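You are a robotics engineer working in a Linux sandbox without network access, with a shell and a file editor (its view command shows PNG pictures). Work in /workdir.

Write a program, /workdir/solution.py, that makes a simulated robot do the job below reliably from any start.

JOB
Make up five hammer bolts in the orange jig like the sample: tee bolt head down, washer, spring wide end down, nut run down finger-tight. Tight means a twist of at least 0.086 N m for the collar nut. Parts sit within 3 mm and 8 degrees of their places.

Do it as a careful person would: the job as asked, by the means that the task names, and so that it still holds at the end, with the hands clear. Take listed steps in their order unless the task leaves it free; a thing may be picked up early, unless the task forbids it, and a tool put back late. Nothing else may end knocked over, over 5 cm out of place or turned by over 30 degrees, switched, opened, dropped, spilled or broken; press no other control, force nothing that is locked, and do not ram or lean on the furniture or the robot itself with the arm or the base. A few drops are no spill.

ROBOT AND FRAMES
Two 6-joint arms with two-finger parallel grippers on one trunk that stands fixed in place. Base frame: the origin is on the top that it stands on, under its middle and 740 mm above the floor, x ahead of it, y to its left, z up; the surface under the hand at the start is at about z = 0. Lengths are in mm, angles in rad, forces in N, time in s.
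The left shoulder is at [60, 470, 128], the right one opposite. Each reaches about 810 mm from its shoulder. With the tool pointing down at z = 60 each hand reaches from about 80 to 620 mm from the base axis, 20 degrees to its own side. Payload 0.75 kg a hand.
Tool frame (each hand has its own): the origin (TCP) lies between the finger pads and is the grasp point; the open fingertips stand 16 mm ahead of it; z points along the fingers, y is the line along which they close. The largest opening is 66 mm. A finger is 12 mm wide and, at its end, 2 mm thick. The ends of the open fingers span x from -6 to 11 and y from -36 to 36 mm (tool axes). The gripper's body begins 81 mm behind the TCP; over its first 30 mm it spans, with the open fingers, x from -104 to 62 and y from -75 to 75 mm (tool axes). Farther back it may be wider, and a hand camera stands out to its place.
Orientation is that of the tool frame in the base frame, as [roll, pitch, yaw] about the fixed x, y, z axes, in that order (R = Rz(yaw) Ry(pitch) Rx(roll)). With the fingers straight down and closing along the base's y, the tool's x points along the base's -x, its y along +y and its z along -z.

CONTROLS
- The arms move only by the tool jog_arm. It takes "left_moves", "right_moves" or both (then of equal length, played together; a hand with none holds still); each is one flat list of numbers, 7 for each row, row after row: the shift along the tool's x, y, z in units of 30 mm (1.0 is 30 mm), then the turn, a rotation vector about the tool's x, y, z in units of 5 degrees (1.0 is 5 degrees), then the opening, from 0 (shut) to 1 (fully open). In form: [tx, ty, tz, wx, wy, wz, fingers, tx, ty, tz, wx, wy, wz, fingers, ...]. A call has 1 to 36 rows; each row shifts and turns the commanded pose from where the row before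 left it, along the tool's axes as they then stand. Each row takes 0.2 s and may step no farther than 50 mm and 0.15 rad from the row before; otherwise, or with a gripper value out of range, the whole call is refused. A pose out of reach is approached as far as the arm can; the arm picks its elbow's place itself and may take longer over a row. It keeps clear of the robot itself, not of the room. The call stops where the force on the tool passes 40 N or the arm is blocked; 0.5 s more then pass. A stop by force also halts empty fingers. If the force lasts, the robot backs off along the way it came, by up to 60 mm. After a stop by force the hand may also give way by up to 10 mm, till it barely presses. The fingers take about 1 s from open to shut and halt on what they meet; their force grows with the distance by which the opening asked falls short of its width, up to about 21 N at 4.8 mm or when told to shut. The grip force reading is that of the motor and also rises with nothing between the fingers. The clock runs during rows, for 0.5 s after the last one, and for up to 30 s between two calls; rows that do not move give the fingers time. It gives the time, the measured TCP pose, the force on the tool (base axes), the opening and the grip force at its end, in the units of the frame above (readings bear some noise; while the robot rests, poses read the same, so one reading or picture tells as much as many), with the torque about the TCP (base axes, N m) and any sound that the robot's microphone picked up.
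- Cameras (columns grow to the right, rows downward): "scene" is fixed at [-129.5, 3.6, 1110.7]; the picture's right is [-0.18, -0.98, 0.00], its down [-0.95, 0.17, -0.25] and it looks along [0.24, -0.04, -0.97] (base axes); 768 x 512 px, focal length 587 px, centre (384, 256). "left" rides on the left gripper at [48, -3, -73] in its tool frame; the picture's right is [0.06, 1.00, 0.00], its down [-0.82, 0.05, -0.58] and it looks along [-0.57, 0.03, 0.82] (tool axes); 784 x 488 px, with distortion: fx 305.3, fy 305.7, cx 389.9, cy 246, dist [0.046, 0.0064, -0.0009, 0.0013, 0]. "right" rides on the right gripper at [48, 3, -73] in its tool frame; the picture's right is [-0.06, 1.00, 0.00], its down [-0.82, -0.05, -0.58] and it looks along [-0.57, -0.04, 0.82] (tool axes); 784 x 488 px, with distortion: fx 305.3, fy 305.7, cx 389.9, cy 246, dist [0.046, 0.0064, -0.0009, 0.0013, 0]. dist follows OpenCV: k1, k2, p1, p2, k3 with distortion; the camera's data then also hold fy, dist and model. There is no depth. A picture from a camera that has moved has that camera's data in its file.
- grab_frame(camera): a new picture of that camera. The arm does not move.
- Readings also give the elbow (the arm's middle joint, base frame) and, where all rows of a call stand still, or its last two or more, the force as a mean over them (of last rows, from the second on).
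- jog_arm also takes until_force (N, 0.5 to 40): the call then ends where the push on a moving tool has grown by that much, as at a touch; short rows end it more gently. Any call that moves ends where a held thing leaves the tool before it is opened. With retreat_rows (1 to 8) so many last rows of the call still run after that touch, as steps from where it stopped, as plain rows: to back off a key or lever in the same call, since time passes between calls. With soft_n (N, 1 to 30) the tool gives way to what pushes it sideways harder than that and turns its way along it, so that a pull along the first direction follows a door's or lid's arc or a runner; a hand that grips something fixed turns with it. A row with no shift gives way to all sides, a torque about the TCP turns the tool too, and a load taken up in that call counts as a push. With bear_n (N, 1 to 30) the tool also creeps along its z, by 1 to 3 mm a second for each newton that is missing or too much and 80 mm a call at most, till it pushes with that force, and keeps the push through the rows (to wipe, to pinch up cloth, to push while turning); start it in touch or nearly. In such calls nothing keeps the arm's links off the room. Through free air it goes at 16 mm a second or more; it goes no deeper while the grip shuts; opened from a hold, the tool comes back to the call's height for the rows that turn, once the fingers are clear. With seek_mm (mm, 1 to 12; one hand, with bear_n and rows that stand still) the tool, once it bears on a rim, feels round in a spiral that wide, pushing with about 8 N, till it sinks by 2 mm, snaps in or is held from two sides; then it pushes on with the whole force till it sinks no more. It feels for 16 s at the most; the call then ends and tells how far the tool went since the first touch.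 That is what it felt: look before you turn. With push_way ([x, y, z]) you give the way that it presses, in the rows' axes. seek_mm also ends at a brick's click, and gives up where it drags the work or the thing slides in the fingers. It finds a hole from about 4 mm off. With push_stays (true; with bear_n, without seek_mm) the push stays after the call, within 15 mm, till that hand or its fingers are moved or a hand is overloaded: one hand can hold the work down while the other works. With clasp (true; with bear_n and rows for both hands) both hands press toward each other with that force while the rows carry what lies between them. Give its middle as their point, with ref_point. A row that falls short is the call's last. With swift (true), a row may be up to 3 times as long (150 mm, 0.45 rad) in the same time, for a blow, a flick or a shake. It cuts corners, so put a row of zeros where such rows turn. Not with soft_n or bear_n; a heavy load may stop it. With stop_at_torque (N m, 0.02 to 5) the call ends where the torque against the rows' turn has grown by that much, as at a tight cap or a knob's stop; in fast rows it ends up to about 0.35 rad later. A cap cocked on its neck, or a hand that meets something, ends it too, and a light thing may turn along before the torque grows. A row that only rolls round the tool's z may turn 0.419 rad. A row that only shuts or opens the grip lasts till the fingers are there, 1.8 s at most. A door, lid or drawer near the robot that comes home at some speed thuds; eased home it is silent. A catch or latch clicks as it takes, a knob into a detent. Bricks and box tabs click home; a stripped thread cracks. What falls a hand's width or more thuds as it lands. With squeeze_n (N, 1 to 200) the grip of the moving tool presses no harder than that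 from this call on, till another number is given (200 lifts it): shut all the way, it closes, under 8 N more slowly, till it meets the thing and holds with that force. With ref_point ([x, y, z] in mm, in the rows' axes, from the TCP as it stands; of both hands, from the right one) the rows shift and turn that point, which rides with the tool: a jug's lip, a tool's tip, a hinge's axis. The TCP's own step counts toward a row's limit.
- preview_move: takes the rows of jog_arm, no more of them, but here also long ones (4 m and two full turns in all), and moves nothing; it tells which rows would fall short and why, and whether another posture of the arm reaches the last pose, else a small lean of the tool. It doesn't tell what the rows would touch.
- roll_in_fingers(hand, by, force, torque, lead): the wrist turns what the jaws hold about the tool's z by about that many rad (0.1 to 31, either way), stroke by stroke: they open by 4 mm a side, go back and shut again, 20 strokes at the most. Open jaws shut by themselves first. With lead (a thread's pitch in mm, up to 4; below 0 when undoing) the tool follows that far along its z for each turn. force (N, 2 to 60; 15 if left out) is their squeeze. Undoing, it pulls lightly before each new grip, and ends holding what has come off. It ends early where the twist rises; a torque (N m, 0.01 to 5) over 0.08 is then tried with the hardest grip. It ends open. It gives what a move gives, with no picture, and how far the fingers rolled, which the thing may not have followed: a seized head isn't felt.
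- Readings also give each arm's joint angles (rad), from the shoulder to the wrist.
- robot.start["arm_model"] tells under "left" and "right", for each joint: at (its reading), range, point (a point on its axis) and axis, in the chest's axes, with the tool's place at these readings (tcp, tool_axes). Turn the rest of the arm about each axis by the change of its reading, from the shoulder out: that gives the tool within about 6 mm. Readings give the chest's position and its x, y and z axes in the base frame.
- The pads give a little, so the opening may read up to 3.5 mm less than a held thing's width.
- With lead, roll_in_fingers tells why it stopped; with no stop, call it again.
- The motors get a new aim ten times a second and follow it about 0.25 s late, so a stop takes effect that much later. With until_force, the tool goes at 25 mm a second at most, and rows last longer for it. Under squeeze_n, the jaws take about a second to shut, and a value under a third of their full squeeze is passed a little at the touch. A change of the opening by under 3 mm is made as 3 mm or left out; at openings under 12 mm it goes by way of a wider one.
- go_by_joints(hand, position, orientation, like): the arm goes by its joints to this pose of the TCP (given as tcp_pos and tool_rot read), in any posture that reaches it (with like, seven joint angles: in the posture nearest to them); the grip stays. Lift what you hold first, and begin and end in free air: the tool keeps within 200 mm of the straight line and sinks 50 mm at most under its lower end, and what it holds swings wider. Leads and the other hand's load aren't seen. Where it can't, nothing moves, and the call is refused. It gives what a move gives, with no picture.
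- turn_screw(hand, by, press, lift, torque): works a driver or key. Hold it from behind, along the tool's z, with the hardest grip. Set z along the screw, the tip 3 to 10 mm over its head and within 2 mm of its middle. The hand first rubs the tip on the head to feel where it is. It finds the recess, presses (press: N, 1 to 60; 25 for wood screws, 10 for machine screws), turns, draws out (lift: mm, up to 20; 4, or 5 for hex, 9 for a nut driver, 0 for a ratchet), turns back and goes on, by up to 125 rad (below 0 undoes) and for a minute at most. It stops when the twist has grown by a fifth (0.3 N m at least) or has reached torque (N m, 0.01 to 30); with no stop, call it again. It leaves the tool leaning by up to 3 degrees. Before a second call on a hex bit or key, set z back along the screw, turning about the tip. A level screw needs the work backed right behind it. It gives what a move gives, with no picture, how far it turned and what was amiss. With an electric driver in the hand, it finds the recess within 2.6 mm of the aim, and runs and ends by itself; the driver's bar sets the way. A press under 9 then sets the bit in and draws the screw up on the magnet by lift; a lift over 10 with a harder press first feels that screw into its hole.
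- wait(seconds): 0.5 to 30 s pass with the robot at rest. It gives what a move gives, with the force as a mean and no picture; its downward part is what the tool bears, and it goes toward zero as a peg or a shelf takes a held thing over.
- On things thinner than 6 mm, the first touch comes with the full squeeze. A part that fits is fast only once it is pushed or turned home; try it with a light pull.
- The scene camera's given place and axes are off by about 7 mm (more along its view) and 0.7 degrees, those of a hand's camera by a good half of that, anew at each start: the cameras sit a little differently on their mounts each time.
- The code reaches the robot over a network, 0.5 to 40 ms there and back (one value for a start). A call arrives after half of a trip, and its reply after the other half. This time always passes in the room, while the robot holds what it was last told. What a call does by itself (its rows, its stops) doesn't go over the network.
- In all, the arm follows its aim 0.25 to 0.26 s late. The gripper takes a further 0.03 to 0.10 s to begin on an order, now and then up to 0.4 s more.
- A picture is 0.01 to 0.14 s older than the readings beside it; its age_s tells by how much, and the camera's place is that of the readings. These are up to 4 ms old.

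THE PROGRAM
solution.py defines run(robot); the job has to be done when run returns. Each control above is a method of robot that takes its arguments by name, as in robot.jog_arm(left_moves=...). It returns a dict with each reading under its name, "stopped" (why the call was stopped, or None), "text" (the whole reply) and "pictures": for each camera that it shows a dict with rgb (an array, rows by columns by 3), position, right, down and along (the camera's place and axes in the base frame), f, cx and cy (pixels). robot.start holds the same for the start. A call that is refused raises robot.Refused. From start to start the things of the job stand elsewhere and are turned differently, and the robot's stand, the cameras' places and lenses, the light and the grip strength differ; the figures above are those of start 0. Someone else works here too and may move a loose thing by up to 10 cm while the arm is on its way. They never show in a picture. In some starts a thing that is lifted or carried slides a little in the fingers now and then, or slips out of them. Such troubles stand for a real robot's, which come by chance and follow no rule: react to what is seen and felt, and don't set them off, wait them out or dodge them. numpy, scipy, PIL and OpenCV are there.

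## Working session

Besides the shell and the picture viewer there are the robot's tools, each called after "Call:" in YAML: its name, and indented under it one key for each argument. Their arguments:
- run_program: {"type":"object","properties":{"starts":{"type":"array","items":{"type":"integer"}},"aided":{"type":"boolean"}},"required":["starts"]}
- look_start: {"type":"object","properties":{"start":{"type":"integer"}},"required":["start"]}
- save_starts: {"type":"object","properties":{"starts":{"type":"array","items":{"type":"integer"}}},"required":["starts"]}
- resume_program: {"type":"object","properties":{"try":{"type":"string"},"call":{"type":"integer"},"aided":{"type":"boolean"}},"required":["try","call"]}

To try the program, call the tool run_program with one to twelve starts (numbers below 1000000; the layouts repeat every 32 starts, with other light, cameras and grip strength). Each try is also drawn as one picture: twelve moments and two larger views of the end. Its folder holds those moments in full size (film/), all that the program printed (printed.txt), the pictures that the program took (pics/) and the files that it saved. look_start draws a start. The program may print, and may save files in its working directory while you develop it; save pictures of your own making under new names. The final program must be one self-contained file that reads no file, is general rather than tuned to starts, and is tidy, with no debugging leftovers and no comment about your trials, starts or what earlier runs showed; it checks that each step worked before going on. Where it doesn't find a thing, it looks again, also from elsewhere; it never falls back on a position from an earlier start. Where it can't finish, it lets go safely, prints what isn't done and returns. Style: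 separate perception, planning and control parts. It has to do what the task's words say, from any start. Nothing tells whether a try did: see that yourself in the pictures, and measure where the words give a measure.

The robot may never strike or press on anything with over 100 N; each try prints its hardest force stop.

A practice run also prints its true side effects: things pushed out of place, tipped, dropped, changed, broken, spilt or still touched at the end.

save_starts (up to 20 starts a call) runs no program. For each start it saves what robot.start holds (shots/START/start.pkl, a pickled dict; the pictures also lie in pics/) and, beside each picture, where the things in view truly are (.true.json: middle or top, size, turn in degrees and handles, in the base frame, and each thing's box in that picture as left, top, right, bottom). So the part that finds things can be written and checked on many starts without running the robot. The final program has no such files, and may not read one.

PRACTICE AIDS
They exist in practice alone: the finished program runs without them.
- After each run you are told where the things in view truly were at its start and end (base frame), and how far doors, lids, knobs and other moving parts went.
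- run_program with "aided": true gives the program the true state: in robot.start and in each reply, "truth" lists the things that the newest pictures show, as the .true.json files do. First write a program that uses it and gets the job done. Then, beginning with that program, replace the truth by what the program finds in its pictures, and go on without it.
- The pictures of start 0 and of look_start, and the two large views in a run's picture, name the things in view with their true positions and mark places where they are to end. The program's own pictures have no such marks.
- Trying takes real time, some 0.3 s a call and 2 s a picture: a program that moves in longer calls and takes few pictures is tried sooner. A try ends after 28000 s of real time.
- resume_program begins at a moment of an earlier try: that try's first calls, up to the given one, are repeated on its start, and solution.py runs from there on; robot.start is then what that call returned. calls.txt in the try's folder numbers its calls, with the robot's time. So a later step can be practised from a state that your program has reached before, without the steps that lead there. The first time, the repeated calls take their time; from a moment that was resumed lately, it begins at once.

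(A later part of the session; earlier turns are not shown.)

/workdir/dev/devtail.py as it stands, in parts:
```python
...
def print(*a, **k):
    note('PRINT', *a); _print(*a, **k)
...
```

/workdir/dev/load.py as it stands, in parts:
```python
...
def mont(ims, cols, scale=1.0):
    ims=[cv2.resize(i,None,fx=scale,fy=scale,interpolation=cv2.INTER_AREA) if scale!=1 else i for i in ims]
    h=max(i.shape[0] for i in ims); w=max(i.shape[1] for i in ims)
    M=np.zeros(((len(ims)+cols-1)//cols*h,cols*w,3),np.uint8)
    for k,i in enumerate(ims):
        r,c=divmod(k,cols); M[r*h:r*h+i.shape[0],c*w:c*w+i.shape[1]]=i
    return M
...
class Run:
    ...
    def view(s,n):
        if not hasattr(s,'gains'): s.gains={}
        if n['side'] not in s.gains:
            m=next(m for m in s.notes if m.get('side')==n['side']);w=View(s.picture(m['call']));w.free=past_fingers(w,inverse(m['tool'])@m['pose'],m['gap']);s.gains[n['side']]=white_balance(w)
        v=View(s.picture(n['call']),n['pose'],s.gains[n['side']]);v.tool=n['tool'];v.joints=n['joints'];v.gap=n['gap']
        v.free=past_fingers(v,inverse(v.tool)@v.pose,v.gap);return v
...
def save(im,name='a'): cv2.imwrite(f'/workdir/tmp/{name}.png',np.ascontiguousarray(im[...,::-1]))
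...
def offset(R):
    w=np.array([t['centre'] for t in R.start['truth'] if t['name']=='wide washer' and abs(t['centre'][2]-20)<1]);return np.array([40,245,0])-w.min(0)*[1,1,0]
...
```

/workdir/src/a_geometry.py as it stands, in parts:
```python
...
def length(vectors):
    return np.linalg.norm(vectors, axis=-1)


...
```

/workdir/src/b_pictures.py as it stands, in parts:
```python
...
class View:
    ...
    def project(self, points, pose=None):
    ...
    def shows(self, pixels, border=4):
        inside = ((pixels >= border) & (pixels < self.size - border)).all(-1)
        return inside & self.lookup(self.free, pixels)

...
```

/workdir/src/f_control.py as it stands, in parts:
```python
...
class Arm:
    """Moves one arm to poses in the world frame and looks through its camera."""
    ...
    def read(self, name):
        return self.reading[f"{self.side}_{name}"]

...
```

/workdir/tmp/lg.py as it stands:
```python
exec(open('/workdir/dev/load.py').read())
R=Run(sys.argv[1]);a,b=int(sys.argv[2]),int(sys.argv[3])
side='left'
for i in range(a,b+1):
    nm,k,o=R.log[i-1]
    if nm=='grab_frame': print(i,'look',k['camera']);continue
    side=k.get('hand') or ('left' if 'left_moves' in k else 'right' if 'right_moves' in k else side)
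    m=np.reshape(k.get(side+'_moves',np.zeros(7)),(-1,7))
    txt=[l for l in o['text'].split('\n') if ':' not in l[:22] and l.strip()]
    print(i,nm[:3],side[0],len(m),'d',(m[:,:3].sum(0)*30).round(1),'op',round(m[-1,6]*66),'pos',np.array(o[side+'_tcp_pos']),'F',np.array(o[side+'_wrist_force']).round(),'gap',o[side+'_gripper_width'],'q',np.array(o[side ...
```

Call:
run_program:
  starts: [1,3,8,22,10,2,25]
  aided: true

```text
start 1: the program ran to its end; ended at 2271 s after 1182 calls; force stops 0; side effects: none; picture: runs/019_start1/film.png
truly, at the start (base frame, mm): tee bolt middle [215.0, 345.0, 32.0], turned -90.0 degrees; wide washer middle [350.0, 345.0, 20.0], turned -90.0 degrees; cone spring middle [158.0, -212.0, 12.0], turned -68.0 degrees; tee bolt middle [215.0, 285.0, 32.0], turned -90.0 degrees; wide washer middle [350.0, 285.0, 20.0], turned -90.0 degrees; cone spring middle [151.0, -293.0, 12.0], turned 4.0 degrees; tee bolt middle [215.0, 225.0, 32.0], turned -90.0 degrees; wide washer middle [350.0, 225.0, 20.0], turned -90.0 degrees; cone spring middle [193.0, -407.0, 12.0], turned 20.0 degrees; tee bolt middle [275.0, 315.0, 32.0], turned -90.0 degrees; wide washer middle [410.0, 315.0, 20.0], turned -90.0 degrees; cone spring middle [240.0, -286.0, 12.0], turned 129.0 degrees; tee bolt middle [152.0, 204.0, 26.0], turned -166.0 degrees; wide washer middle [410.0, 255.0, 20.0], turned -90.0 degrees; cone spring middle [336.0, -242.0, 12.0], turned -166.0 degrees; collar nut middle [427.0, -138.0, 7.0], turned -94.0 degrees
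truly, at the end (base frame, mm): tee bolt middle [310.0, -20.0, 40.0], turned 87.0 degrees; wide washer middle [310.0, -20.0, 27.0], turned -137.0 degrees; cone spring middle [310.0, -85.0, 40.0], turned -84.0 degrees; tee bolt middle [310.0, -148.0, 40.0], turned -92.0 degrees; wide washer middle [309.0, 43.0, 27.0], turned -134.0 degrees; cone spring middle [309.0, -151.0, 40.0], turned -3.0 degrees; tee bolt middle [310.0, 44.0, 40.0], turned -93.0 degrees; wide washer middle [310.0, 108.0, 27.0], turned -106.0 degrees; cone spring middle [309.0, 109.0, 40.0], turned 104.0 degrees; tee bolt middle [310.0, -84.0, 40.0], turned -93.0 degrees; wide washer middle [310.0, -84.0, 27.0], turned -130.0 degrees; cone spring middle [309.0, -21.0, 40.0], turned 155.0 degrees; tee bolt middle [310.0, 108.0, 40.0], turned -93.0 degrees; wide washer middle [310.0, -148.0, 27.0], turned 165.0 degrees; cone spring middle [309.0, 44.0, 40.0], turned -149.0 degrees; collar nut middle [310.0, -20.0, 58.0], turned -135.0 degrees
Setback: the spring has gone from between the fingers.
Setback: the hand does not come round the nut.
Setback: the hand does not get down to a nut.
All five hammer bolts are made up.
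calls 1182 cpu 208 wall 1324

start 3: the program ran to its end; ended at 1926 s after 967 calls; force stops 0; side effects: none; picture: runs/019_start3/film.png
truly, at the start (base frame, mm): tee bolt middle [223.0, 411.0, 26.0], turned -150.0 degrees; wide washer middle [350.0, 345.0, 20.0], turned -90.0 degrees; cone spring middle [209.0, -195.0, 12.0], turned -111.0 degrees; tee bolt middle [215.0, 285.0, 32.0], turned -90.0 degrees; wide washer middle [350.0, 285.0, 20.0], turned -90.0 degrees; cone spring middle [122.0, -322.0, 12.0], turned -5.0 degrees; tee bolt middle [215.0, 225.0, 32.0], turned -90.0 degrees; wide washer middle [350.0, 225.0, 20.0], turned -90.0 degrees; cone spring middle [331.0, -426.0, 12.0], turned 33.0 degrees; tee bolt middle [275.0, 315.0, 32.0], turned -90.0 degrees; wide washer middle [410.0, 315.0, 20.0], turned -90.0 degrees; cone spring middle [192.0, -274.0, 12.0], turned 111.0 degrees; wide washer middle [410.0, 255.0, 20.0], turned -90.0 degrees; cone spring middle [280.0, -344.0, 12.0], turned -151.0 degrees; collar nut middle [344.0, -261.0, 7.0], turned 98.0 degrees; collar nut middle [411.0, -190.0, 7.0], turned 74.0 degrees
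truly, at the end (base frame, mm): tee bolt middle [310.0, -147.0, 40.0], turned 87.0 degrees; wide washer middle [309.0, -21.0, 27.0], turned -114.0 degrees; cone spring middle [310.0, -19.0, 40.0], turned -124.0 degrees; tee bolt middle [310.0, -20.0, 40.0], turned -92.0 degrees; wide washer middle [310.0, 44.0, 27.0], turned -130.0 degrees; cone spring middle [310.0, -85.0, 40.0], turned -18.0 degrees; tee bolt middle [310.0, 44.0, 40.0], turned -93.0 degrees; wide washer middle [308.0, 107.0, 27.0], turned -123.0 degrees; cone spring middle [309.0, 107.0, 40.0], turned 129.0 degrees; tee bolt middle [310.0, -84.0, 40.0], turned -92.0 degrees; wide washer middle [310.0, -148.0, 27.0], turned 146.0 degrees; cone spring middle [309.0, -150.0, 40.0], turned 113.0 degrees; tee bolt middle [310.0, 109.0, 40.0], turned -93.0 degrees; wide washer middle [310.0, -85.0, 27.0], turned -138.0 degrees; cone spring middle [309.0, 44.0, 40.0], turned -122.0 degrees; collar nut middle [310.0, -147.0, 58.0], turned 106.0 degrees
All five hammer bolts are made up.
calls 967 cpu 156 wall 1127

start 8: the program ran to its end; ended at 2345 s after 1098 calls; force stops 0; side effects: none; picture: runs/019_start8/film.png
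truly, at the start (base frame, mm): tee bolt middle [215.0, 345.0, 32.0], turned -90.0 degrees; wide washer middle [350.0, 345.0, 20.0], turned -90.0 degrees; cone spring middle [140.0, -175.0, 12.0], turned -77.0 degrees; tee bolt middle [215.0, 285.0, 32.0], turned -90.0 degrees; wide washer middle [350.0, 285.0, 20.0], turned -90.0 degrees; cone spring middle [145.0, -243.0, 12.0], turned -7.0 degrees; tee bolt middle [215.0, 225.0, 32.0], turned -90.0 degrees; wide washer middle [350.0, 225.0, 20.0], turned -90.0 degrees; tee bolt middle [57.0, 339.0, 26.0], turned 48.0 degrees; wide washer middle [410.0, 315.0, 20.0], turned -90.0 degrees; cone spring middle [337.0, -250.0, 12.0], turned 87.0 degrees; tee bolt middle [87.0, 182.0, 26.0], turned -71.0 degrees; wide washer middle [410.0, 255.0, 20.0], turned -90.0 degrees; cone spring middle [397.0, -260.0, 12.0], turned -156.0 degrees; collar nut middle [381.0, -164.0, 7.0], turned 73.0 degrees; collar nut middle [431.0, -320.0, 7.0], turned 97.0 degrees
truly, at the end (base frame, mm): tee bolt middle [310.0, -84.0, 40.0], turned -92.0 degrees; wide washer middle [310.0, 44.0, 27.0], turned -138.0 degrees; cone spring middle [311.0, -83.0, 40.0], turned -86.0 degrees; tee bolt middle [310.0, -20.0, 40.0], turned -93.0 degrees; wide washer middle [311.0, 109.0, 27.0], turned -67.0 degrees; cone spring middle [311.0, -147.0, 40.0], turned -23.0 degrees; tee bolt middle [310.0, 108.0, 40.0], turned -92.0 degrees; wide washer middle [310.0, -20.0, 27.0], turned -108.0 degrees; cone spring middle [310.0, 44.0, 40.0], turned -59.0 degrees; tee bolt middle [310.0, -148.0, 40.0], turned 88.0 degrees; wide washer middle [311.0, -147.0, 27.0], turned -142.0 degrees; cone spring middle [309.0, -22.0, 40.0], turned 104.0 degrees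; tee bolt middle [310.0, 44.0, 40.0], turned -88.0 degrees; wide washer middle [310.0, -83.0, 27.0], turned -97.0 degrees; cone spring middle [311.0, 109.0, 40.0], turned -112.0 degrees; collar nut middle [310.0, 108.0, 58.0], turned 106.0 degrees
Setback: the washer has gone from between the fingers.
Setback: no nut is in sight and in reach.
Setback: no nut is in sight and in reach.
Setback: no nut is in sight and in reach.
Setback: no nut is in sight and in reach.
Setback: no nut is in sight and in reach.
Setback: no nut is in sight and in reach.
Setback: no nut is in sight and in reach.
Setback: no nut is in sight and in reach.
Giving up: dev: too many setbacks.
Not done: pocket 4 lacks its nut.
calls 1098 cpu 578 wall 1712

start 22: the program ran to its end; ended at 2193 s after 1081 calls; force stops 0; side effects: none; picture: runs/019_start22/film.png
truly, at the start (base frame, mm): tee bolt middle [215.0, 345.0, 32.0], turned -90.0 degrees; wide washer middle [350.0, 345.0, 20.0], turned -90.0 degrees; cone spring middle [167.0, -147.0, 12.0], turned -56.0 degrees; tee bolt middle [215.0, 285.0, 32.0], turned -90.0 degrees; wide washer middle [350.0, 285.0, 20.0], turned -90.0 degrees; cone spring middle [159.0, -207.0, 12.0], turned 5.0 degrees; tee bolt middle [215.0, 225.0, 32.0], turned -90.0 degrees; wide washer middle [350.0, 225.0, 20.0], turned -90.0 degrees; tee bolt middle [275.0, 315.0, 32.0], turned -90.0 degrees; wide washer middle [410.0, 315.0, 20.0], turned -90.0 degrees; cone spring middle [344.0, -253.0, 12.0], turned 112.0 degrees; tee bolt middle [150.0, 194.0, 6.0], turned 128.0 degrees; wide washer middle [410.0, 255.0, 20.0], turned -90.0 degrees; cone spring middle [309.0, -327.0, 12.0], turned -158.0 degrees; collar nut middle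 [418.0, -210.0, 7.0], turned 73.0 degrees; collar nut middle [401.0, -275.0, 7.0], turned 126.0 degrees
truly, at the end (base frame, mm): tee bolt middle [310.0, -20.0, 40.0], turned 87.0 degrees; wide washer middle [310.0, -148.0, 27.0], turned -167.0 degrees; cone spring middle [310.0, 44.0, 40.0], turned -75.0 degrees; tee bolt middle [310.0, 108.0, 40.0], turned -93.0 degrees; wide washer middle [309.0, 43.0, 27.0], turned -118.0 degrees; cone spring middle [311.0, -86.0, 40.0], turned -18.0 degrees; tee bolt middle [310.0, 44.0, 40.0], turned -93.0 degrees; wide washer middle [309.0, -20.0, 27.0], turned -127.0 degrees; cone spring middle [312.0, -148.0, 40.0], turned 7.0 degrees; tee bolt middle [310.0, -148.0, 40.0], turned -93.0 degrees; wide washer middle [310.0, 107.0, 27.0], turned -122.0 degrees; cone spring middle [310.0, 107.0, 40.0], turned -141.0 degrees; tee bolt middle [310.0, -84.0, 40.0], turned 87.0 degrees; wide washer middle [311.0, -84.0, 27.0], turned -131.0 degrees; cone spring middle [309.0, -21.0, 40.0], turned -123.0 degrees; collar nut middle [310.0, 44.0, 58.0], turned 106.0 degrees
Setback: the bolt is not seen in its seat.
Setback: the hand does not get down to a nut.
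All five hammer bolts are made up.
calls 1081 cpu 240 wall 1331

start 10: the program ran to its end; ended at 1284 s after 560 calls; force stops 0; side effects: none; picture: runs/019_start10/film.png
truly, at the start (base frame, mm): tee bolt middle [215.0, 445.0, 32.0], turned -90.0 degrees; wide washer middle [350.0, 445.0, 20.0], turned -90.0 degrees; cone spring middle [109.0, -147.0, 12.0], turned -72.0 degrees; tee bolt middle [215.0, 385.0, 32.0], turned -90.0 degrees; wide washer middle [350.0, 385.0, 20.0], turned -90.0 degrees; cone spring middle [178.0, -174.0, 12.0], turned -57.0 degrees; tee bolt middle [69.0, 266.0, 26.0], turned -61.0 degrees; wide washer middle [350.0, 325.0, 20.0], turned -90.0 degrees; cone spring middle [142.0, -292.0, 12.0], turned 30.0 degrees; tee bolt middle [275.0, 415.0, 32.0], turned -90.0 degrees; wide washer middle [410.0, 415.0, 20.0], turned -90.0 degrees; cone spring middle [290.0, -153.0, 12.0], turned 97.0 degrees; tee bolt middle [275.0, 355.0, 32.0], turned -90.0 degrees; wide washer middle [410.0, 355.0, 20.0], turned -90.0 degrees; cone spring middle [219.0, -248.0, 12.0], turned -154.0 degrees; collar nut middle [464.0, -94.0, 7.0], turned 107.0 degrees
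truly, at the end (base frame, mm): tee bolt middle [311.0, -48.0, 40.0], turned 90.0 degrees; wide washer middle [309.0, 16.0, 27.0], turned -130.0 degrees; cone spring middle [109.0, -147.0, 12.0], turned -72.0 degrees; tee bolt middle [309.0, 143.0, 40.0], turned -89.0 degrees; wide washer middle [309.0, 209.0, 27.0], turned -119.0 degrees; cone spring middle [178.0, -174.0, 12.0], turned -57.0 degrees; tee bolt middle [310.0, 209.0, 40.0], turned -90.0 degrees; wide washer middle [309.0, 143.0, 27.0], turned -118.0 degrees; cone spring middle [142.0, -292.0, 12.0], turned 30.0 degrees; tee bolt middle [310.0, 16.0, 40.0], turned -91.0 degrees; wide washer middle [393.0, 411.0, 23.0], turned -42.0 degrees; cone spring middle [290.0, -153.0, 12.0], turned 97.0 degrees; tee bolt middle [310.0, 79.0, 40.0], turned -90.0 degrees; wide washer middle [310.0, 79.0, 27.0], turned -126.0 degrees; cone spring middle [219.0, -248.0, 12.0], turned -154.0 degrees; collar nut middle [464.0, -94.0, 7.0], turned 107.0 degrees
Setback: a washer slipped out of the fingers.
Setback: no washer is in sight and in reach.
Setback: the fingers did not close on the washer.
Setback: no washer is in sight and in reach.
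Setback: no washer is in sight and in reach.
Setback: no washer is in sight and in reach.
Setback: no washer is in sight and in reach.
Setback: no washer is in sight and in reach.
Setback: no washer is in sight and in reach.
Giving up: dev: too many setbacks.
Not done: pocket 1 lacks its washer, spring, nut.
Not done: pocket 2 lacks its spring, nut.
Not done: pocket 3 lacks its spring, nut.
Not done: pocket 4 lacks its spring, nut.
Not done: pocket 5 lacks its spring, nut.
calls 560 cpu 556 wall 1316

start 2: the program ran to its end; ended at 2052 s after 1049 calls; force stops 0; side effects: none; picture: runs/019_start2/film.png
truly, at the start (base frame, mm): tee bolt middle [48.0, 290.0, 26.0], turned -31.0 degrees; wide washer middle [350.0, 345.0, 20.0], turned -90.0 degrees; cone spring middle [112.0, -48.0, 12.0], turned 110.0 degrees; tee bolt middle [244.0, 307.0, 32.0], turned -78.0 degrees; wide washer middle [350.0, 285.0, 20.0], turned -90.0 degrees; cone spring middle [234.0, -226.0, 12.0], turned 10.0 degrees; tee bolt middle [215.0, 225.0, 32.0], turned -90.0 degrees; wide washer middle [350.0, 225.0, 20.0], turned -90.0 degrees; cone spring middle [258.0, -433.0, 12.0], turned 56.0 degrees; tee bolt middle [275.0, 315.0, 32.0], turned -90.0 degrees; wide washer middle [410.0, 315.0, 20.0], turned -90.0 degrees; cone spring middle [329.0, -263.0, 12.0], turned 106.0 degrees; tee bolt middle [163.0, 96.0, 26.0], turned -21.0 degrees; wide washer middle [410.0, 255.0, 20.0], turned -90.0 degrees; cone spring middle [297.0, -365.0, 12.0], turned -161.0 degrees; collar nut middle [408.0, -213.0, 7.0], turned -105.0 degrees
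truly, at the end (base frame, mm): tee bolt middle [310.0, -148.0, 40.0], turned 88.0 degrees; wide washer middle [309.0, -21.0, 27.0], turned -131.0 degrees; cone spring middle [311.0, 105.0, 40.0], turned 105.0 degrees; tee bolt middle [310.0, -20.0, 40.0], turned 88.0 degrees; wide washer middle [309.0, 107.0, 27.0], turned -126.0 degrees; cone spring middle [309.0, -151.0, 40.0], turned 7.0 degrees; tee bolt middle [310.0, 108.0, 40.0], turned -93.0 degrees; wide washer middle [310.0, 43.0, 27.0], turned -110.0 degrees; cone spring middle [311.0, -86.0, 40.0], turned 99.0 degrees; cone spring middle [309.0, -22.0, 40.0], turned 109.0 degrees; tee bolt middle [310.0, 44.0, 40.0], turned -93.0 degrees; wide washer middle [310.0, -149.0, 27.0], turned -148.0 degrees; cone spring middle [311.0, 45.0, 40.0], turned -110.0 degrees; collar nut middle [310.0, -84.0, 58.0], turned 106.0 degrees; collar nut middle [310.0, 44.0, 58.0], turned 167.0 degrees; collar nut middle [310.0, 108.0, 58.0], turned -138.0 degrees
Setback: the hand does not get down to a nut.
All five hammer bolts are made up.
calls 1049 cpu 203 wall 1230

start 25: the program ran to its end; ended at 2061 s after 1103 calls; force stops 0; side effects: none; picture: runs/019_start25/film.png
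truly, at the start (base frame, mm): tee bolt middle [165.0, 345.0, 32.0], turned -90.0 degrees; wide washer middle [300.0, 345.0, 20.0], turned -90.0 degrees; cone spring middle [103.0, -216.0, 12.0], turned -104.0 degrees; tee bolt middle [165.0, 285.0, 32.0], turned -90.0 degrees; wide washer middle [300.0, 285.0, 20.0], turned -90.0 degrees; cone spring middle [82.0, -279.0, 12.0], turned -54.0 degrees; tee bolt middle [102.0, 76.0, 26.0], turned 143.0 degrees; wide washer middle [300.0, 225.0, 20.0], turned -90.0 degrees; cone spring middle [288.0, -317.0, 12.0], turned 59.0 degrees; tee bolt middle [96.0, 336.0, 26.0], turned 130.0 degrees; wide washer middle [360.0, 315.0, 20.0], turned -90.0 degrees; cone spring middle [208.0, -293.0, 12.0], turned 134.0 degrees; tee bolt middle [225.0, 255.0, 32.0], turned -90.0 degrees; wide washer middle [360.0, 255.0, 20.0], turned -90.0 degrees; cone spring middle [202.0, -391.0, 12.0], turned -170.0 degrees; collar nut middle [317.0, -234.0, 7.0], turned 61.0 degrees
truly, at the end (base frame, mm): tee bolt middle [260.0, -84.0, 40.0], turned -92.0 degrees; wide washer middle [259.0, -20.0, 27.0], turned -130.0 degrees; cone spring middle [260.0, -22.0, 40.0], turned -122.0 degrees; tee bolt middle [260.0, 109.0, 40.0], turned -92.0 degrees; wide washer middle [259.0, 107.0, 27.0], turned -131.0 degrees; cone spring middle [260.0, -147.0, 40.0], turned -68.0 degrees; tee bolt middle [260.0, -20.0, 40.0], turned 87.0 degrees; wide washer middle [259.0, 42.0, 27.0], turned -129.0 degrees; cone spring middle [259.0, 41.0, 40.0], turned 90.0 degrees; tee bolt middle [260.0, -148.0, 40.0], turned -93.0 degrees; wide washer middle [258.0, -86.0, 27.0], turned -95.0 degrees; cone spring middle [258.0, -86.0, 40.0], turned 133.0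 degrees; tee bolt middle [260.0, 43.0, 40.0], turned -93.0 degrees; wide washer middle [260.0, -148.0, 27.0], turned 91.0 degrees; cone spring middle [261.0, 108.0, 40.0], turned 73.0 degrees; collar nut middle [260.0, -148.0, 58.0], turned 43.0 degrees
Setback: the nut does not come over its place.
All five hammer bolts are made up.
calls 1102 cpu 165 wall 1189
```

```bash
cd /workdir
cp -r src tmp/src_019; ls runs/019_start3/film; python3 -c "
import cv2;a=cv2.imread('runs/019_start3/film.png');print(a.shape)"; grep -B3 -A12 "slipped out" runs/019_start10/notes.txt | cut -c1-170; grep -A14 "did not close" runs/019_start10/notes.txt | cut -c1-170;  grep -B6 -m2 "no nut is" runs/019_start8/notes.txt | cut -c1-170
```

```text
00_0s.png
01_44s.png
02_97s.png
03_161s.png
04_295s.png
05_464s.png
06_640s.png
07_836s.png
08_1039s.png
09_1285s.png
10_1588s.png
11_1926s.png
(1000, 1280, 3)
265 loose washer 0.85 [0.5 0.1 0.6] 17.47 0.46
268 low 0.82 [0.3 -0.1 -0.0] [-0.2 -0.4 -0.1]
270 !! stopped in row 9 (left hand): the held thing left the tool; the commanded pose is now the measured one
270 PRINT Setback: a washer slipped out of the fingers.
299 SURVEY w0.77 n0.70 s0.66 n0.65 n0.63 n0.60 s0.58 n0.56 s0.52 s0.52 s0.49 w0.43 n0.35 b0.29 n0.27 b0.22 b0.24/89 b0.20/90
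299 DIRECT washer left [39.4 365.1 19.2] 1 0.00
302 loose washer 0.84 [0.5 -0.0 0.8] 17.72 0.79
307 low 0.82 [0.1 0.1 -0.0] [-0.2 0.4 -0.8]
312 held 0.86 [0.6 0.1 -0.9 -0.1 1.3 1.8]
319 entry [-0.2 -0.6 1.0]
323 down [-0.3 -0.1 -0.6]
325 seated 0.74 [-0.7 0.7 0.0]
328 PRINT Setback: no washer is in sight and in reach.
356 SURVEY n0.67 s0.64 s0.61 n0.60 n0.57 s0.56 s0.54 n0.54 n0.53 s0.53 w0.49 n0.26 s0.26 s0.25 s0.27/179 n0.24/109 s0.21/99
356 DIRECT washer left [84.7 336.9 20.4] 0 8.00
359 loose washer 0.68 [3.0 1.6 -0.6] 17.54 0.68
365 PRINT Setback: the fingers did not close on the washer.
394 SURVEY n0.70 s0.67 n0.67 n0.67 n0.66 s0.61 n0.58 s0.54 s0.50 s0.46 n0.31 n0.34/112 s0.29 s0.25 n0.27/110 s0.22 b0.25/90 b0.22 n0.24/110 n0.20/110
394 PRINT Setback: no washer is in sight and in reach.
421 SURVEY n0.73 n0.71 n0.70 s0.69 n0.68 n0.63 s0.61 s0.53 s0.52 s0.44 b0.24
421 PRINT Setback: no washer is in sight and in reach.
449 SURVEY n0.75 n0.65 s0.64 n0.63 s0.62 n0.62 n0.59 s0.55 s0.52 s0.48 n0.30 s0.30 n0.32/111 b0.24 s0.22 s0.22 b0.25/88
449 PRINT Setback: no washer is in sight and in reach.
476 SURVEY n0.70 n0.66 n0.65 s0.64 n0.63 n0.62 s0.61 s0.53 s0.48 s0.48 n0.36 b0.30 n0.26 b0.25 n0.23/110 s0.21/99 s0.21/100 b0.20/90
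476 PRINT Setback: no washer is in sight and in reach.
505 SURVEY n0.65 s0.64 n0.61 s0.60 n0.57 n0.57 s0.56 s0.54 n0.51 b0.47 s0.46 s0.31/99 s0.25 s0.22 n0.25/110 s0.23/180 n0.20/111
505 PRINT Setback: no washer is in sight and in reach.
533 SURVEY n0.68 n0.65 s0.63 n0.62 n0.60 s0.55 n0.55 s0.54 s0.51 s0.40 n0.30 s0.28 n0.32/111 b0.26 s0.26 b0.26/90 s0.22 s0.21 w0.20 n0.21/111
533 PRINT Setback: no washer is in sight and in reach.
560 SURVEY n0.71 n0.70 n0.70 s0.68 n0.63 n0.61 s0.56 s0.56 s0.51 s0.45 b0.26
560 PRINT Giving up: dev: too many setbacks.
862 nut 0.53 [0.7 -0.5 0.1] 0.00 1.52 1.61
867 stroke 1.80 -0.01 0.00 73.22 stop
868 step 1.83 0.08 0.00
869 step 1.88 0.12 0.00
870 step 1.90 0.24 0.00
873 nut 0.58 [-0.4 0.1 -0.0] 0.00 1.46 5.05
876 PRINT Setback: no nut is in sight and in reach.
904 SURVEY n0.69 n0.36 n0.31 s0.35/99 n0.31/107 n0.25 b0.23 b0.27/90 n0.25/111 n0.23/110 n0.23/116
904 PRINT Setback: no nut is in sight and in reach.
```

View /workdir/runs/019_start3/film.png

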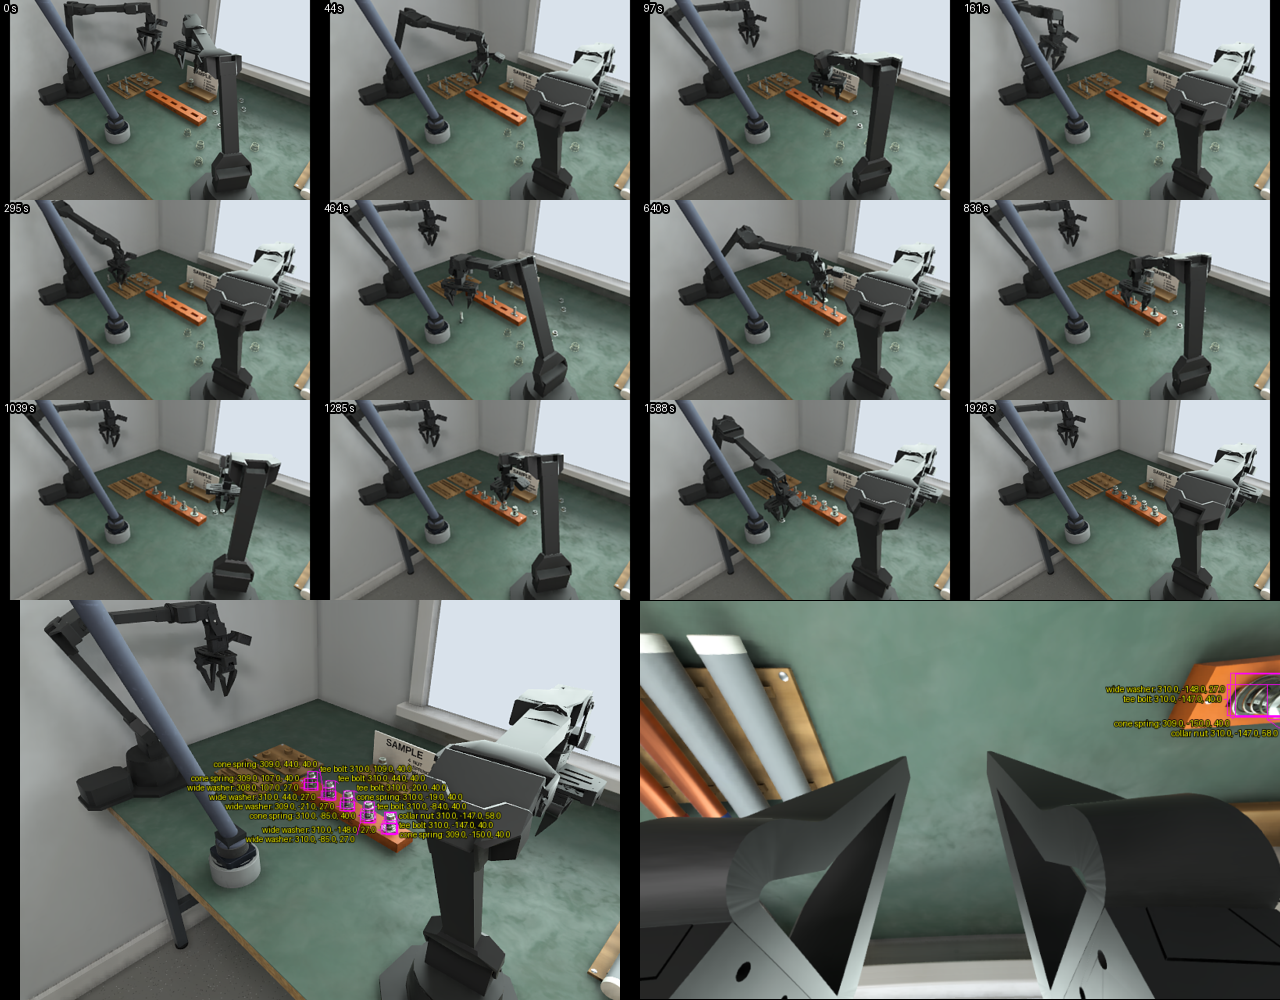

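```bash
cd /workdir; cat > tmp/v1.py <<'E'
exec(open('/workdir/dev/load.py').read())
ims=[]
R=Run('019_start10');off=offset(R);print(off)
for c in (268,302,359,363,364):
    N=[n for n in R.notes if n['call']==c]
    if not N: continue
    n=N[0];v=R.view(n);ims.append(v.rgb[60:360,240:540]);print(c,[(t['centre'],t['tilt'],t['yaw']) for t in n['truth'] if 'washer' in t['name'] and t['centre'][0]>370])
P=np.array([393,411,23])+off
for n in R.notes:
    if 365<n['call']<425 and length((n['pose'][:3,3]-P)[:2])<150:
        v=R.view(n);p=v.project(P).astype(int)
        if v.shows(p,50) and len(ims)<8: ims.append(cv2.resize(v.rgb[p[1]-50:p[1]+50,p[0]-50:p[0]+50],None,fx=3,fy=3,interpolation=cv2.INTER_CUBIC));print(n['call'],[(t['centre'],t['tilt'],t['yaw']) for t in n['truth'] if 'washer' in t['name'] and t['centre'][0]>370])
save(mont(ims,4))
R=Run('019_start8');n=R.notes[-1];print([(p[0],p[1][:3,3].round(),round(p[2],2)) for p in n['state']['loose'] if p[2]>.4],offset(R))
print(R.start['arm_model']['right']['point'][1])
E
python3 tmp/v1.py; cat src/d_tfixtures.py; python3 tmp/lg.py 019_start10 268 272 q t | cut -c1-250;
```

```text
[-310.  -80.    0.]
268 [([410.0, 415.0, 20.0], 0, -90.0)]
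302 [([398.0, 418.0, 18.0], 41, -95.0)]
359 [([398.0, 418.0, 18.0], 41, -95.0)]
364 [([398.0, 418.0, 18.0], 41, -95.0)]
[] [-310.   20.    0.]
[60.0, -470.0, 0.0]


# =============================================================================
# Perception: the racks and the sample's stand
# =============================================================================

FACES = np.vstack([circle(1, 0, 16, -np.pi / 16, 31 * np.pi / 16)[0], Z])
RACK_PLATE, RACK_PEG, RACK_TOP = 6.0, 18.0, 26.0
SAMPLE_TOP, CARD_TOP = 70.0, 112.0


def block(points, grow=0.0):
    """An obstacle that stands on the table: its extent along each of the FACES."""
    return (np.asarray(points) @ FACES.T).max(0) + grow


def post(place, radius, top):
    return block(ring(radius, top)[0] + place * [1, 1, 0])


def blocks_of(part):
    return [block(carry(part.pose, piece.corners)) for piece in part.kind.shape.pieces]


def outside(obstacle, points):
    """How far points lie beside an obstacle's footprint; negative within it."""
    return (np.asarray(points) @ FACES[:-1].T - obstacle[:-1]).max(-1)


def votes(views, masks, points):
    """For each point, how many pictures show it, and in how many it lies before the mask."""
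    shown, hits = np.zeros((2, *points.shape[:-1]), int)
    for view, mask in zip(views, masks):
        pixels = view.project(points)
        seen = view.shows(pixels)
        shown += seen
        hits += seen & (view.lookup(mask, pixels) > 0)
    return shown, hits


@dataclass
class Fixtures:
    """The wooden racks, and the stand with the sample and its card, as obstacles."""

    racks: list = field(default_factory=list)
    stands: list = field(default_factory=list)
    jig: np.ndarray = field(default_factory=lambda: block(rectangle(0 * Z, JIG_HALF, [JIG_TOP] * 4, 2)[0]))

    def supports(self, kind, place):
        """The heights on which a part of this kind can rest near the place."""
        heights, within = [], False
        on_rack = [RACK_PLATE, RACK_PEG] if kind is WASHER else [RACK_PLATE]
        for obstacle, tops in [(self.jig, [JIG_TOP])] + [(rack, on_rack) for rack in self.racks]:
            beside = outside(obstacle, place)
            heights += tops if beside < 5 else []
            within |= beside < -20
        return heights + ([] if within else [0.0])

    def holds_sample(self, place):
        return any(outside(stand, place) < 4 for stand in self.stands)


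def find_fixtures(views):
    """Finds the wooden plates; the one with a card upright on a long side bears the sample."""
    wood = [warmth(view.colour) > 0.14 for view in views]
    table = [redness(view.colour) < -0.02 for view in views]
    card = [~w & ~t & (view.colour.mean(2) > 70) for view, w, t in zip(views, wood, table)]
    grid = np.stack(np.meshgrid(np.arange(-400, 450, 4.0), np.arange(-660, 660, 4.0), [RACK_PLATE]), -1)[:, :, 0]
    fixtures = Fixtures()
    mask = (votes(views, wood, grid)[1] > votes(views, table, grid)[1]) & (outside(fixtures.jig, grid) > 12)
    count, labels = cv2.connectedComponents(cv2.morphologyEx(mask.astype(np.uint8), cv2.MORPH_OPEN, np.ones((2, 2))))
    for label in np.flatnonzero(np.bincount(labels.ravel(), minlength=count)[1:] > 200) + 1:
        footprint = grid[labels == label] * [1, 1, 0]
        corners = np.c_[cv2.boxPoints(cv2.minAreaRect(footprint[:, :2].astype(np.float32))), np.zeros(4)]
        sides = sorted(zip(corners, np.roll(corners, 1, 0)), key=lambda side: -length(side[0] - side[1]))[:2]
        rear = segment(*max(sides, key=lambda side: side[0][0] + side[1][0]), 12)[0]
        shown, white = votes(views, card, rear + np.outer([45, 60, 75], Z)[:, None])
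        if white.sum() > 0.5 * shown.sum() and abs(rear[:, 1].mean()) < 450:
            rear += 0.15 * (footprint.mean(0) - rear.mean(0))
            fixtures.stands += [block(footprint + SAMPLE_TOP * Z), block(rear + (CARD_TOP - 12) * Z, 12)]
        else:
            fixtures.racks.append(block(footprint + RACK_TOP * Z))
    return fixtures
268 look left
269 jog l 2 d [0. 0. 0.] op 0 pos [409.4 415.3  31.1] F [-0.  0.  1.] gap 34.8 q [ 0.18  0.2   2.02 -0.05  0.95 -1.89]  left joints allow a turn about the tool's z of: [1.047, -4.887]
270 jog l 9 d [  3.3  -1.1 -63.2] op 0 pos [407.8 417.   93.6] F [ 1. -0.  0.] gap 0.0 q [ 0.18  0.08  1.93 -0.05  1.15 -1.88] stopped in row 9 (left hand): the held thing left the tool;  left joints allow a turn about the tool's z of: [1.047, -4.887
271 jog l 2 d [0. 0. 0.] op 16 pos [407.8 417.   93.5] F [ 1. -0.  0.] gap 16.1 q [ 0.18  0.08  1.93 -0.05  1.15 -1.88]  left joints allow a turn about the tool's z of: [1.047, -4.887]
272 jog l 5 d [  1.8   0.5 -25.8] op 16 pos [409.3 416.2 116.9] F [-2.  1. -2.] gap 16.1 q [ 0.18  0.05  1.89 -0.05  1.2  -1.88]  left joints allow a turn about the tool's z of: [1.047, -4.887]
```

View /workdir/tmp/a.png

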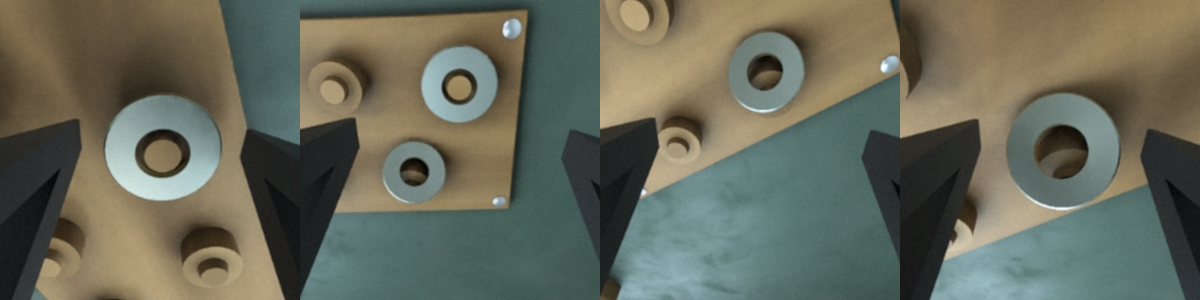

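```bash
cd /workdir; cat > tmp/v1.py <<'E'
exec(open('/workdir/dev/load.py').read())
R=Run('019_start8');n=[n for n in R.notes if n['call']<876][-1];print([(p[0],(p[1][:3,3]-offset(R)).round(),round(p[2],2)) for p in n['state']['loose'] if p[2]>.4])
E
python3 tmp/v1.py; for s in 1 22 2 25 8; do echo == $s; grep -B4 -A1 -E "Setback: (the|a) " runs/019_start$s/notes.txt | cut -c1-130; done; cat runs/019*/notes.txt | grep -E "^[0-9]+ pressed" | awk '{print $5}' | sort -n | tr '\n' ' '
```

```text
[('nut', array([ 593., -113.,    0.]), np.float64(0.65))]
== 1
524 loose spring 0.72 [0.2 -0.8 1.8] -0.15 0.88
524 DIRECT spring left [-159.5 21.3 12.1] 4 0.00
527 loose spring 0.68 [-0.1 0.1 -0.0] -0.06 0.43
535 low 0.00 [-1.3 -1.3 -0.0] [-0.3 0.7 -0.2]
535 PRINT Setback: the spring has gone from between the fingers.
562 SURVEY n0.76 n0.75 n0.75 n0.74 n0.74 s0.39 b0.24 b0.22 w0.21 n0.24/109 n0.22/112
--
842 stroke 5.22 0.01 0.00 77.08
844 nut 0.58 [-0.6 -0.6 1.9] 2.27 0.79 0.87
854 stroke 5.23 0.02 0.00 77.35
856 nut 0.60 [-0.1 -0.4 1.1] 0.64 0.93 1.51
869 PRINT Setback: the hand does not come round the nut.
874 stacked bolt 0.28 [-0.5 -1.3 2.2]
--
904 step 1.85 0.31 0.00
907 nut 0.55 [0.3 -0.2 0.1] 0.00 1.37 4.15
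910 RELAY nut right [248.5 -126.3 5.6] [-160.0 18.0 20.3] 35.00
913 loose nut 0.42 [0.1 -0.9 0.6] -0.47 0.68
920 PRINT Setback: the hand does not get down to a nut.
949 SURVEY n0.73 n0.64 n0.39/109 s0.26 n0.25 n0.25/115 n0.23/114
== 22
188 held 0.44 [0.4 0.2 -0.3 -0.2 -0.0 -0.4]
190 entry [0.2 0.1 -0.4]
194 down [-0.2 0.6 0.0]
196 seated 0.38 [-0.1 0.4 0.0]
196 PRINT Setback: the bolt is not seen in its seat.
200 stacked bolt 0.53 [2.2 0.1 -1.9]
--
948 held 0.54 [-0.1 -0.2 -0.5 0.4 -1.9 -0.7]
953 loose nut 0.79 [0.5 -0.3 -2.0] -0.17 0.18
953 DIRECT nut left [-177.7 25.0 6.4] 3 0.00
956 loose nut 0.77 [-0.2 0.7 -0.1] -0.46 0.87
963 PRINT Setback: the hand does not get down to a nut.
992 SURVEY n0.76 n0.25 n0.24/115 n0.24/115 n0.21/114
== 2
764 step 1.87 0.35 0.20
767 nut 0.57 [0.5 0.3 -0.7] 0.00 1.20 5.18
770 RELAY nut right [243.9 -170.2 6.7] [-180.0 19.9 20.1] 25.00
773 loose nut 0.87 [1.4 0.4 -1.0] -1.07 0.95
780 PRINT Setback: the hand does not get down to a nut.
808 SURVEY n0.73 n0.69 n0.33/110 w0.25 b0.24 n0.28/111 b0.22 b0.22 n0.25/111 n0.25/112 n0.23/108 n0.22/112 n0.21/104 n0.21/111
== 25
969 DIRECT nut left [-118.2 23.7 6.4] 4 0.00
972 loose nut 0.74 [-0.5 0.5 -0.1] -0.37 0.99
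980 low 0.76 [0.2 -0.1 0.4] [2.4 -0.1 -0.7]
989 held 0.73 [-0.3 0.1 -0.0 0.1 -0.6 -0.7]
1002 PRINT Setback: the nut does not come over its place.
1007 held 0.76 [-0.0 -0.0 0.2 -0.0 0.0 -0.3]
== 8
310 loose washer 0.82 [0.0 0.0 -4.0] -0.12 0.34
310 DIRECT washer right [-179.7 24.8 2.0] 0 0.00
313 loose washer 0.81 [0.2 -0.6 0.0] -0.09 0.23
316 low 0.00 [0.0 0.0 0.0] [0.3 -0.3 0.2]
316 PRINT Setback: the washer has gone from between the fingers.
343 SURVEY w0.78 n0.68 n0.65 s0.60 n0.59 n0.59 s0.58 n0.54 s0.54 s0.52 s0.49 b0.36 s0.30/99 n0.25 b0.25 n0.23/107 n0.22/111 n0.21/
61.4] 61.6] 61.6] 61.7] 61.8] 61.9] 62.0] 62.0] 62.1] 62.1] 62.1] 62.1] 62.1] 62.2] 62.2] 62.3] 62.3] 62.3] 62.3] 62.4] 62.4] 62.4] 62.4] 62.4] 62.5] 62.5] 62.6] 62.6] 62.7] 
```

```bash
cd /workdir; python3 tmp/lg.py 019_start1 857 869 q | cut -c1-150; python3 tmp/lg.py 019_start1 914 920 q | cut -c1-150;  python3 tmp/lg.py 019_start22 957 963 q | cut -c1-150; python3 tmp/lg.py 019_start2 774 780 q | cut -c1-150; python3 tmp/lg.py 019_start25 990 1002 q | cut -c1-150
```

```text
857 jog r 14 d [0. 0. 0.] op 31 pos [310.9 -18.9  77.9] F [4. 8. 1.] gap 31.1 q [ 1.07  0.61  1.18 -0.03  1.35 -2.6 ] 
858 jog r 3 d [-0.2  0.1  1. ] op 31 pos [310.  -19.4  76.9] F [ 1.  2. -1.] gap 31.1 q [ 1.08  0.61  1.18 -0.03  1.35 -2.6 ] 
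859 jog r 3 d [ 0.   0.3 -0.1] op 31 pos [310.  -19.6  77.3] F [-2. -6. -2.] gap 31.1 q [ 1.08  0.61  1.18 -0.03  1.35 -2.6 ] 
860 jog r 3 d [-0.1  0.3  0. ] op 31 pos [310.8 -19.7  76.5] F [ 1.  1. -1.] gap 31.1 q [ 1.07  0.61  1.18 -0.03  1.34 -2.6 ] 
861 jog r 3 d [-0.1  0.1 -0.2] op 31 pos [311.2 -20.4  76.3] F [-0. -0. -3.] gap 31.1 q [ 1.07  0.61  1.18 -0.03  1.34 -2.6 ] 
862 jog r 3 d [-0.1 -0.2 -0.3] op 31 pos [310.5 -19.9  76.6] F [-2. -4. -3.] gap 31.1 q [ 1.07  0.61  1.18 -0.03  1.34 -2.6 ] 
863 jog r 3 d [-0.   0.1 -0.2] op 31 pos [311.  -20.9  76.5] F [ 1.  2. -2.] gap 31.1 q [ 1.07  0.61  1.18 -0.03  1.35 -2.6 ] 
864 jog r 3 d [ 0.1 -0.3 -0.2] op 31 pos [309.6 -18.9  76.7] F [ 0.  2. -1.] gap 31.1 q [ 1.08  0.61  1.18 -0.03  1.34 -2.6 ] 
865 jog r 3 d [ 0.   0.5 -0.3] op 31 pos [310.2 -19.7  77.1] F [-5. -6. -2.] gap 31.1 q [ 1.07  0.61  1.18 -0.03  1.35 -2.6 ] 
866 jog r 3 d [ 0.   0.2 -0. ] op 31 pos [310.7 -18.7  77.3] F [ 2.  3. -1.] gap 31.1 q [ 1.07  0.61  1.18 -0.03  1.34 -2.6 ] 
867 jog r 3 d [-0.3  0.4 -0.1] op 31 pos [310.6 -19.9  76.6] F [ 4. 10.  2.] gap 31.1 q [ 1.07  0.61  1.18 -0.03  1.34 -2.6 ] 
868 jog r 3 d [-0.1  0.  -0.2] op 31 pos [310.8 -19.7  78.9] F [-5. -9. -3.] gap 31.1 q [ 1.07  0.61  1.17 -0.03  1.35 -2.6 ] 
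869 jog r 3 d [-0.3  0.2  0.4] op 31 pos [310.3 -19.9  76.7] F [ 1.  1. -2.] gap 31.1 q [ 1.07  0.61  1.18 -0.03  1.34 -2.6 ] 
914 jog r 12 d [40.9  1.8 59.4] op 34 pos [ 556.2 -148.5   29.6] F [-2. -2. -1.] gap 34.0 q [ 0.44  0.68  1.34  0.63  0.77 -1.25] 
915 jog r 3 d [3.3 0.1 2.8] op 34 pos [ 556.3 -149.    26.1] F [ 1.  1. -1.] gap 34.0 q [ 0.44  0.68  1.35  0.64  0.76 -1.25] 
916 jog r 3 d [ 1.3 -0.   0.2] op 34 pos [ 557.3 -150.4   25.4] F [-2.  0. -2.] gap 34.0 q [ 0.44  0.68  1.35  0.63  0.75 -1.25] 
917 jog r 3 d [ 0.6 -0.1  0.2] op 34 pos [ 556.4 -151.3   23.4] F [10.  4. -0.] gap 34.0 q [ 0.44  0.68  1.36  0.63  0.74 -1.26] 
918 jog r 3 d [ 0.2 -0.3 -0.1] op 34 pos [ 556.6 -152.2   22.7] F [ 0.  0. -2.] gap 34.0 q [ 0.44  0.68  1.36  0.63  0.74 -1.25] 
919 jog r 3 d [-0.1 -0.1 -0. ] op 34 pos [ 555.9 -152.    23.1] F [-2. -2. -1.] gap 34.0 q [ 0.44  0.68  1.36  0.62  0.75 -1.25] 
920 jog r 3 d [ 0.1  0.1 -0.1] op 34 pos [ 555.7 -151.8   22.9] F [-2. -2. -2.] gap 34.0 q [ 0.44  0.68  1.36  0.63  0.75 -1.26] 
957 jog l 12 d [-1.   1.4 69.8] op 34 pos [139.6   5.8  30.7] F [ 0. -3. -1.] gap 34.0 q [ 1.39  0.52  1.49  0.02  1.13 -0.16] 
958 jog l 3 d [ 0.4 -0.8  4. ] op 34 pos [138.9   4.8  28.3] F [ 0.  5. -1.] gap 34.0 q [ 1.4   0.52  1.5   0.02  1.12 -0.16] 
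959 jog l 3 d [ 0.5 -0.6  0.4] op 34 pos [138.    5.9  25.7] F [ 1. -8.  1.] gap 34.0 q [ 1.4   0.52  1.51  0.02  1.11 -0.16] 
960 jog l 3 d [ 1.2 -0.5  0.6] op 34 pos [137.1   7.4  24.7] F [-1.  2. -0.] gap 34.0 q [ 1.4   0.52  1.51  0.02  1.11 -0.16] 
961 jog l 3 d [ 0.7 -0.2  0.2] op 34 pos [136.6   8.5  24.9] F [ 0. -2. -0.] gap 34.0 q [ 1.4   0.52  1.51  0.03  1.12 -0.16] 
962 jog l 3 d [-0.1 -0.  -0.2] op 34 pos [137.    7.9  25.2] F [ 1.  1. -1.] gap 34.0 q [ 1.4   0.52  1.51  0.03  1.11 -0.16] 
963 jog l 3 d [ 0.  -0.1 -0.1] op 34 pos [137.3   8.   25.3] F [-0.  3. -0.] gap 34.0 q [ 1.4   0.52  1.51  0.02  1.11 -0.16] 
774 jog r 11 d [31.4 -1.3 66.1] op 34 pos [ 560.8 -190.4   25.8] F [-12.  -5.  -2.] gap 34.0 q [ 0.36  0.94  0.79  0.44  1.46 -1.77] 
775 jog r 3 d [2.3 0.2 2.6] op 34 pos [ 561.2 -190.5   22.6] F [-11.  -4.  -1.] gap 34.0 q [ 0.36  0.94  0.8   0.44  1.44 -1.78] 
776 jog r 3 d [ 0.6  0.  -1.1] op 34 pos [ 561.3 -191.3   20.8] F [ 8.  3. -0.] gap 34.0 q [ 0.36  0.94  0.81  0.43  1.43 -1.78] 
777 jog r 3 d [ 0.2 -0.7 -1.8] op 34 pos [ 561.5 -192.2   20.5] F [ 7.  3. -1.] gap 34.0 q [ 0.36  0.94  0.81  0.43  1.43 -1.78] 
778 jog r 3 d [-0.2 -0.3 -1.7] op 34 pos [ 562.6 -192.    22.8] F [-2. -1. -2.] gap 34.0 q [ 0.36  0.94  0.8   0.43  1.44 -1.77] 
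779 jog r 3 d [-0.3 -0.1 -1.7] op 34 pos [ 562.7 -192.2   23.6] F [-1. -1. -1.] gap 34.0 q [ 0.36  0.94  0.81  0.43  1.43 -1.78] 
780 jog r 3 d [-0.3 -0.1 -1.7] op 34 pos [ 564.5 -193.7   25.1] F [-8. -3. -3.] gap 34.0 q [ 0.36  0.94  0.81  0.43  1.43 -1.78] 
990 jog l 3 d [-0.1  0.2  7.9] op 0 pos [261.4 117.8  88.2] F [ 0. -1. -1.] gap 17.0 q [1.04 0.27 1.69 0.03 1.22 0.04] 
991 jog l 3 d [-0.3 -0.3 -0.1] op 0 pos [260.6 117.2  88.4] F [-2.  2. -1.] gap 17.0 q [1.04 0.27 1.69 0.03 1.22 0.04] 
992 jog l 3 d [-0.3  0.  -0. ] op 0 pos [261.4 117.3  87.9] F [-1.  0. -1.] gap 17.0 q [1.04 0.27 1.69 0.03 1.22 0.03] 
993 jog l 3 d [-0.2 -0.2 -0.2] op 0 pos [261.6 116.8  88.3] F [-3.  4. -4.] gap 17.0 q [1.04 0.27 1.69 0.03 1.22 0.03] 
994 jog l 3 d [-0.1 -0.2 -0.1] op 0 pos [261.8 116.7  88.6] F [-2.  1. -2.] gap 17.0 q [1.04 0.27 1.69 0.03 1.23 0.03] 
995 jog l 3 d [-0.  -0.3  0. ] op 0 pos [261.7 116.7  88.7] F [-1.  1. -2.] gap 17.0 q [1.04 0.27 1.69 0.03 1.23 0.03] 
996 jog l 3 d [-0.  -0.2  0.1] op 0 pos [260.9 116.3  88.5] F [ 0. -1. -1.] gap 17.0 q [1.04 0.27 1.69 0.03 1.22 0.04] 
997 jog l 3 d [-0.1  0.  -0. ] op 0 pos [261.2 115.5  88.4] F [ 2. -2. -0.] gap 17.0 q [1.04 0.27 1.69 0.03 1.22 0.04] 
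998 jog l 3 d [ 0.2  0.1 -0. ] op 0 pos [260.9 116.5  88.7] F [-0. -1. -1.] gap 17.0 q [1.04 0.27 1.69 0.03 1.23 0.04] 
999 jog l 3 d [-0.1  0.   0. ] op 0 pos [261.1 116.1  88.6] F [ 0. -0. -1.] gap 17.0 q [1.04 0.27 1.69 0.03 1.22 0.04] 
1000 jog l 3 d [0.  0.1 0. ] op 0 pos [261.1 116.1  88.6] F [-0. -1. -0.] gap 17.0 q [1.04 0.27 1.69 0.03 1.22 0.04] 
1001 jog l 3 d [0.1 0.1 0. ] op 0 pos [261.  116.2  88.6] F [-0. -1. -0.] gap 17.0 q [1.04 0.27 1.69 0.03 1.22 0.04] 
1002 jog l 3 d [0. 0. 0.] op 0 pos [260.8 116.   88.6] F [ 0.  0. -0.] gap 17.0 q [1.04 0.27 1.69 0.03 1.22 0.04] 
```

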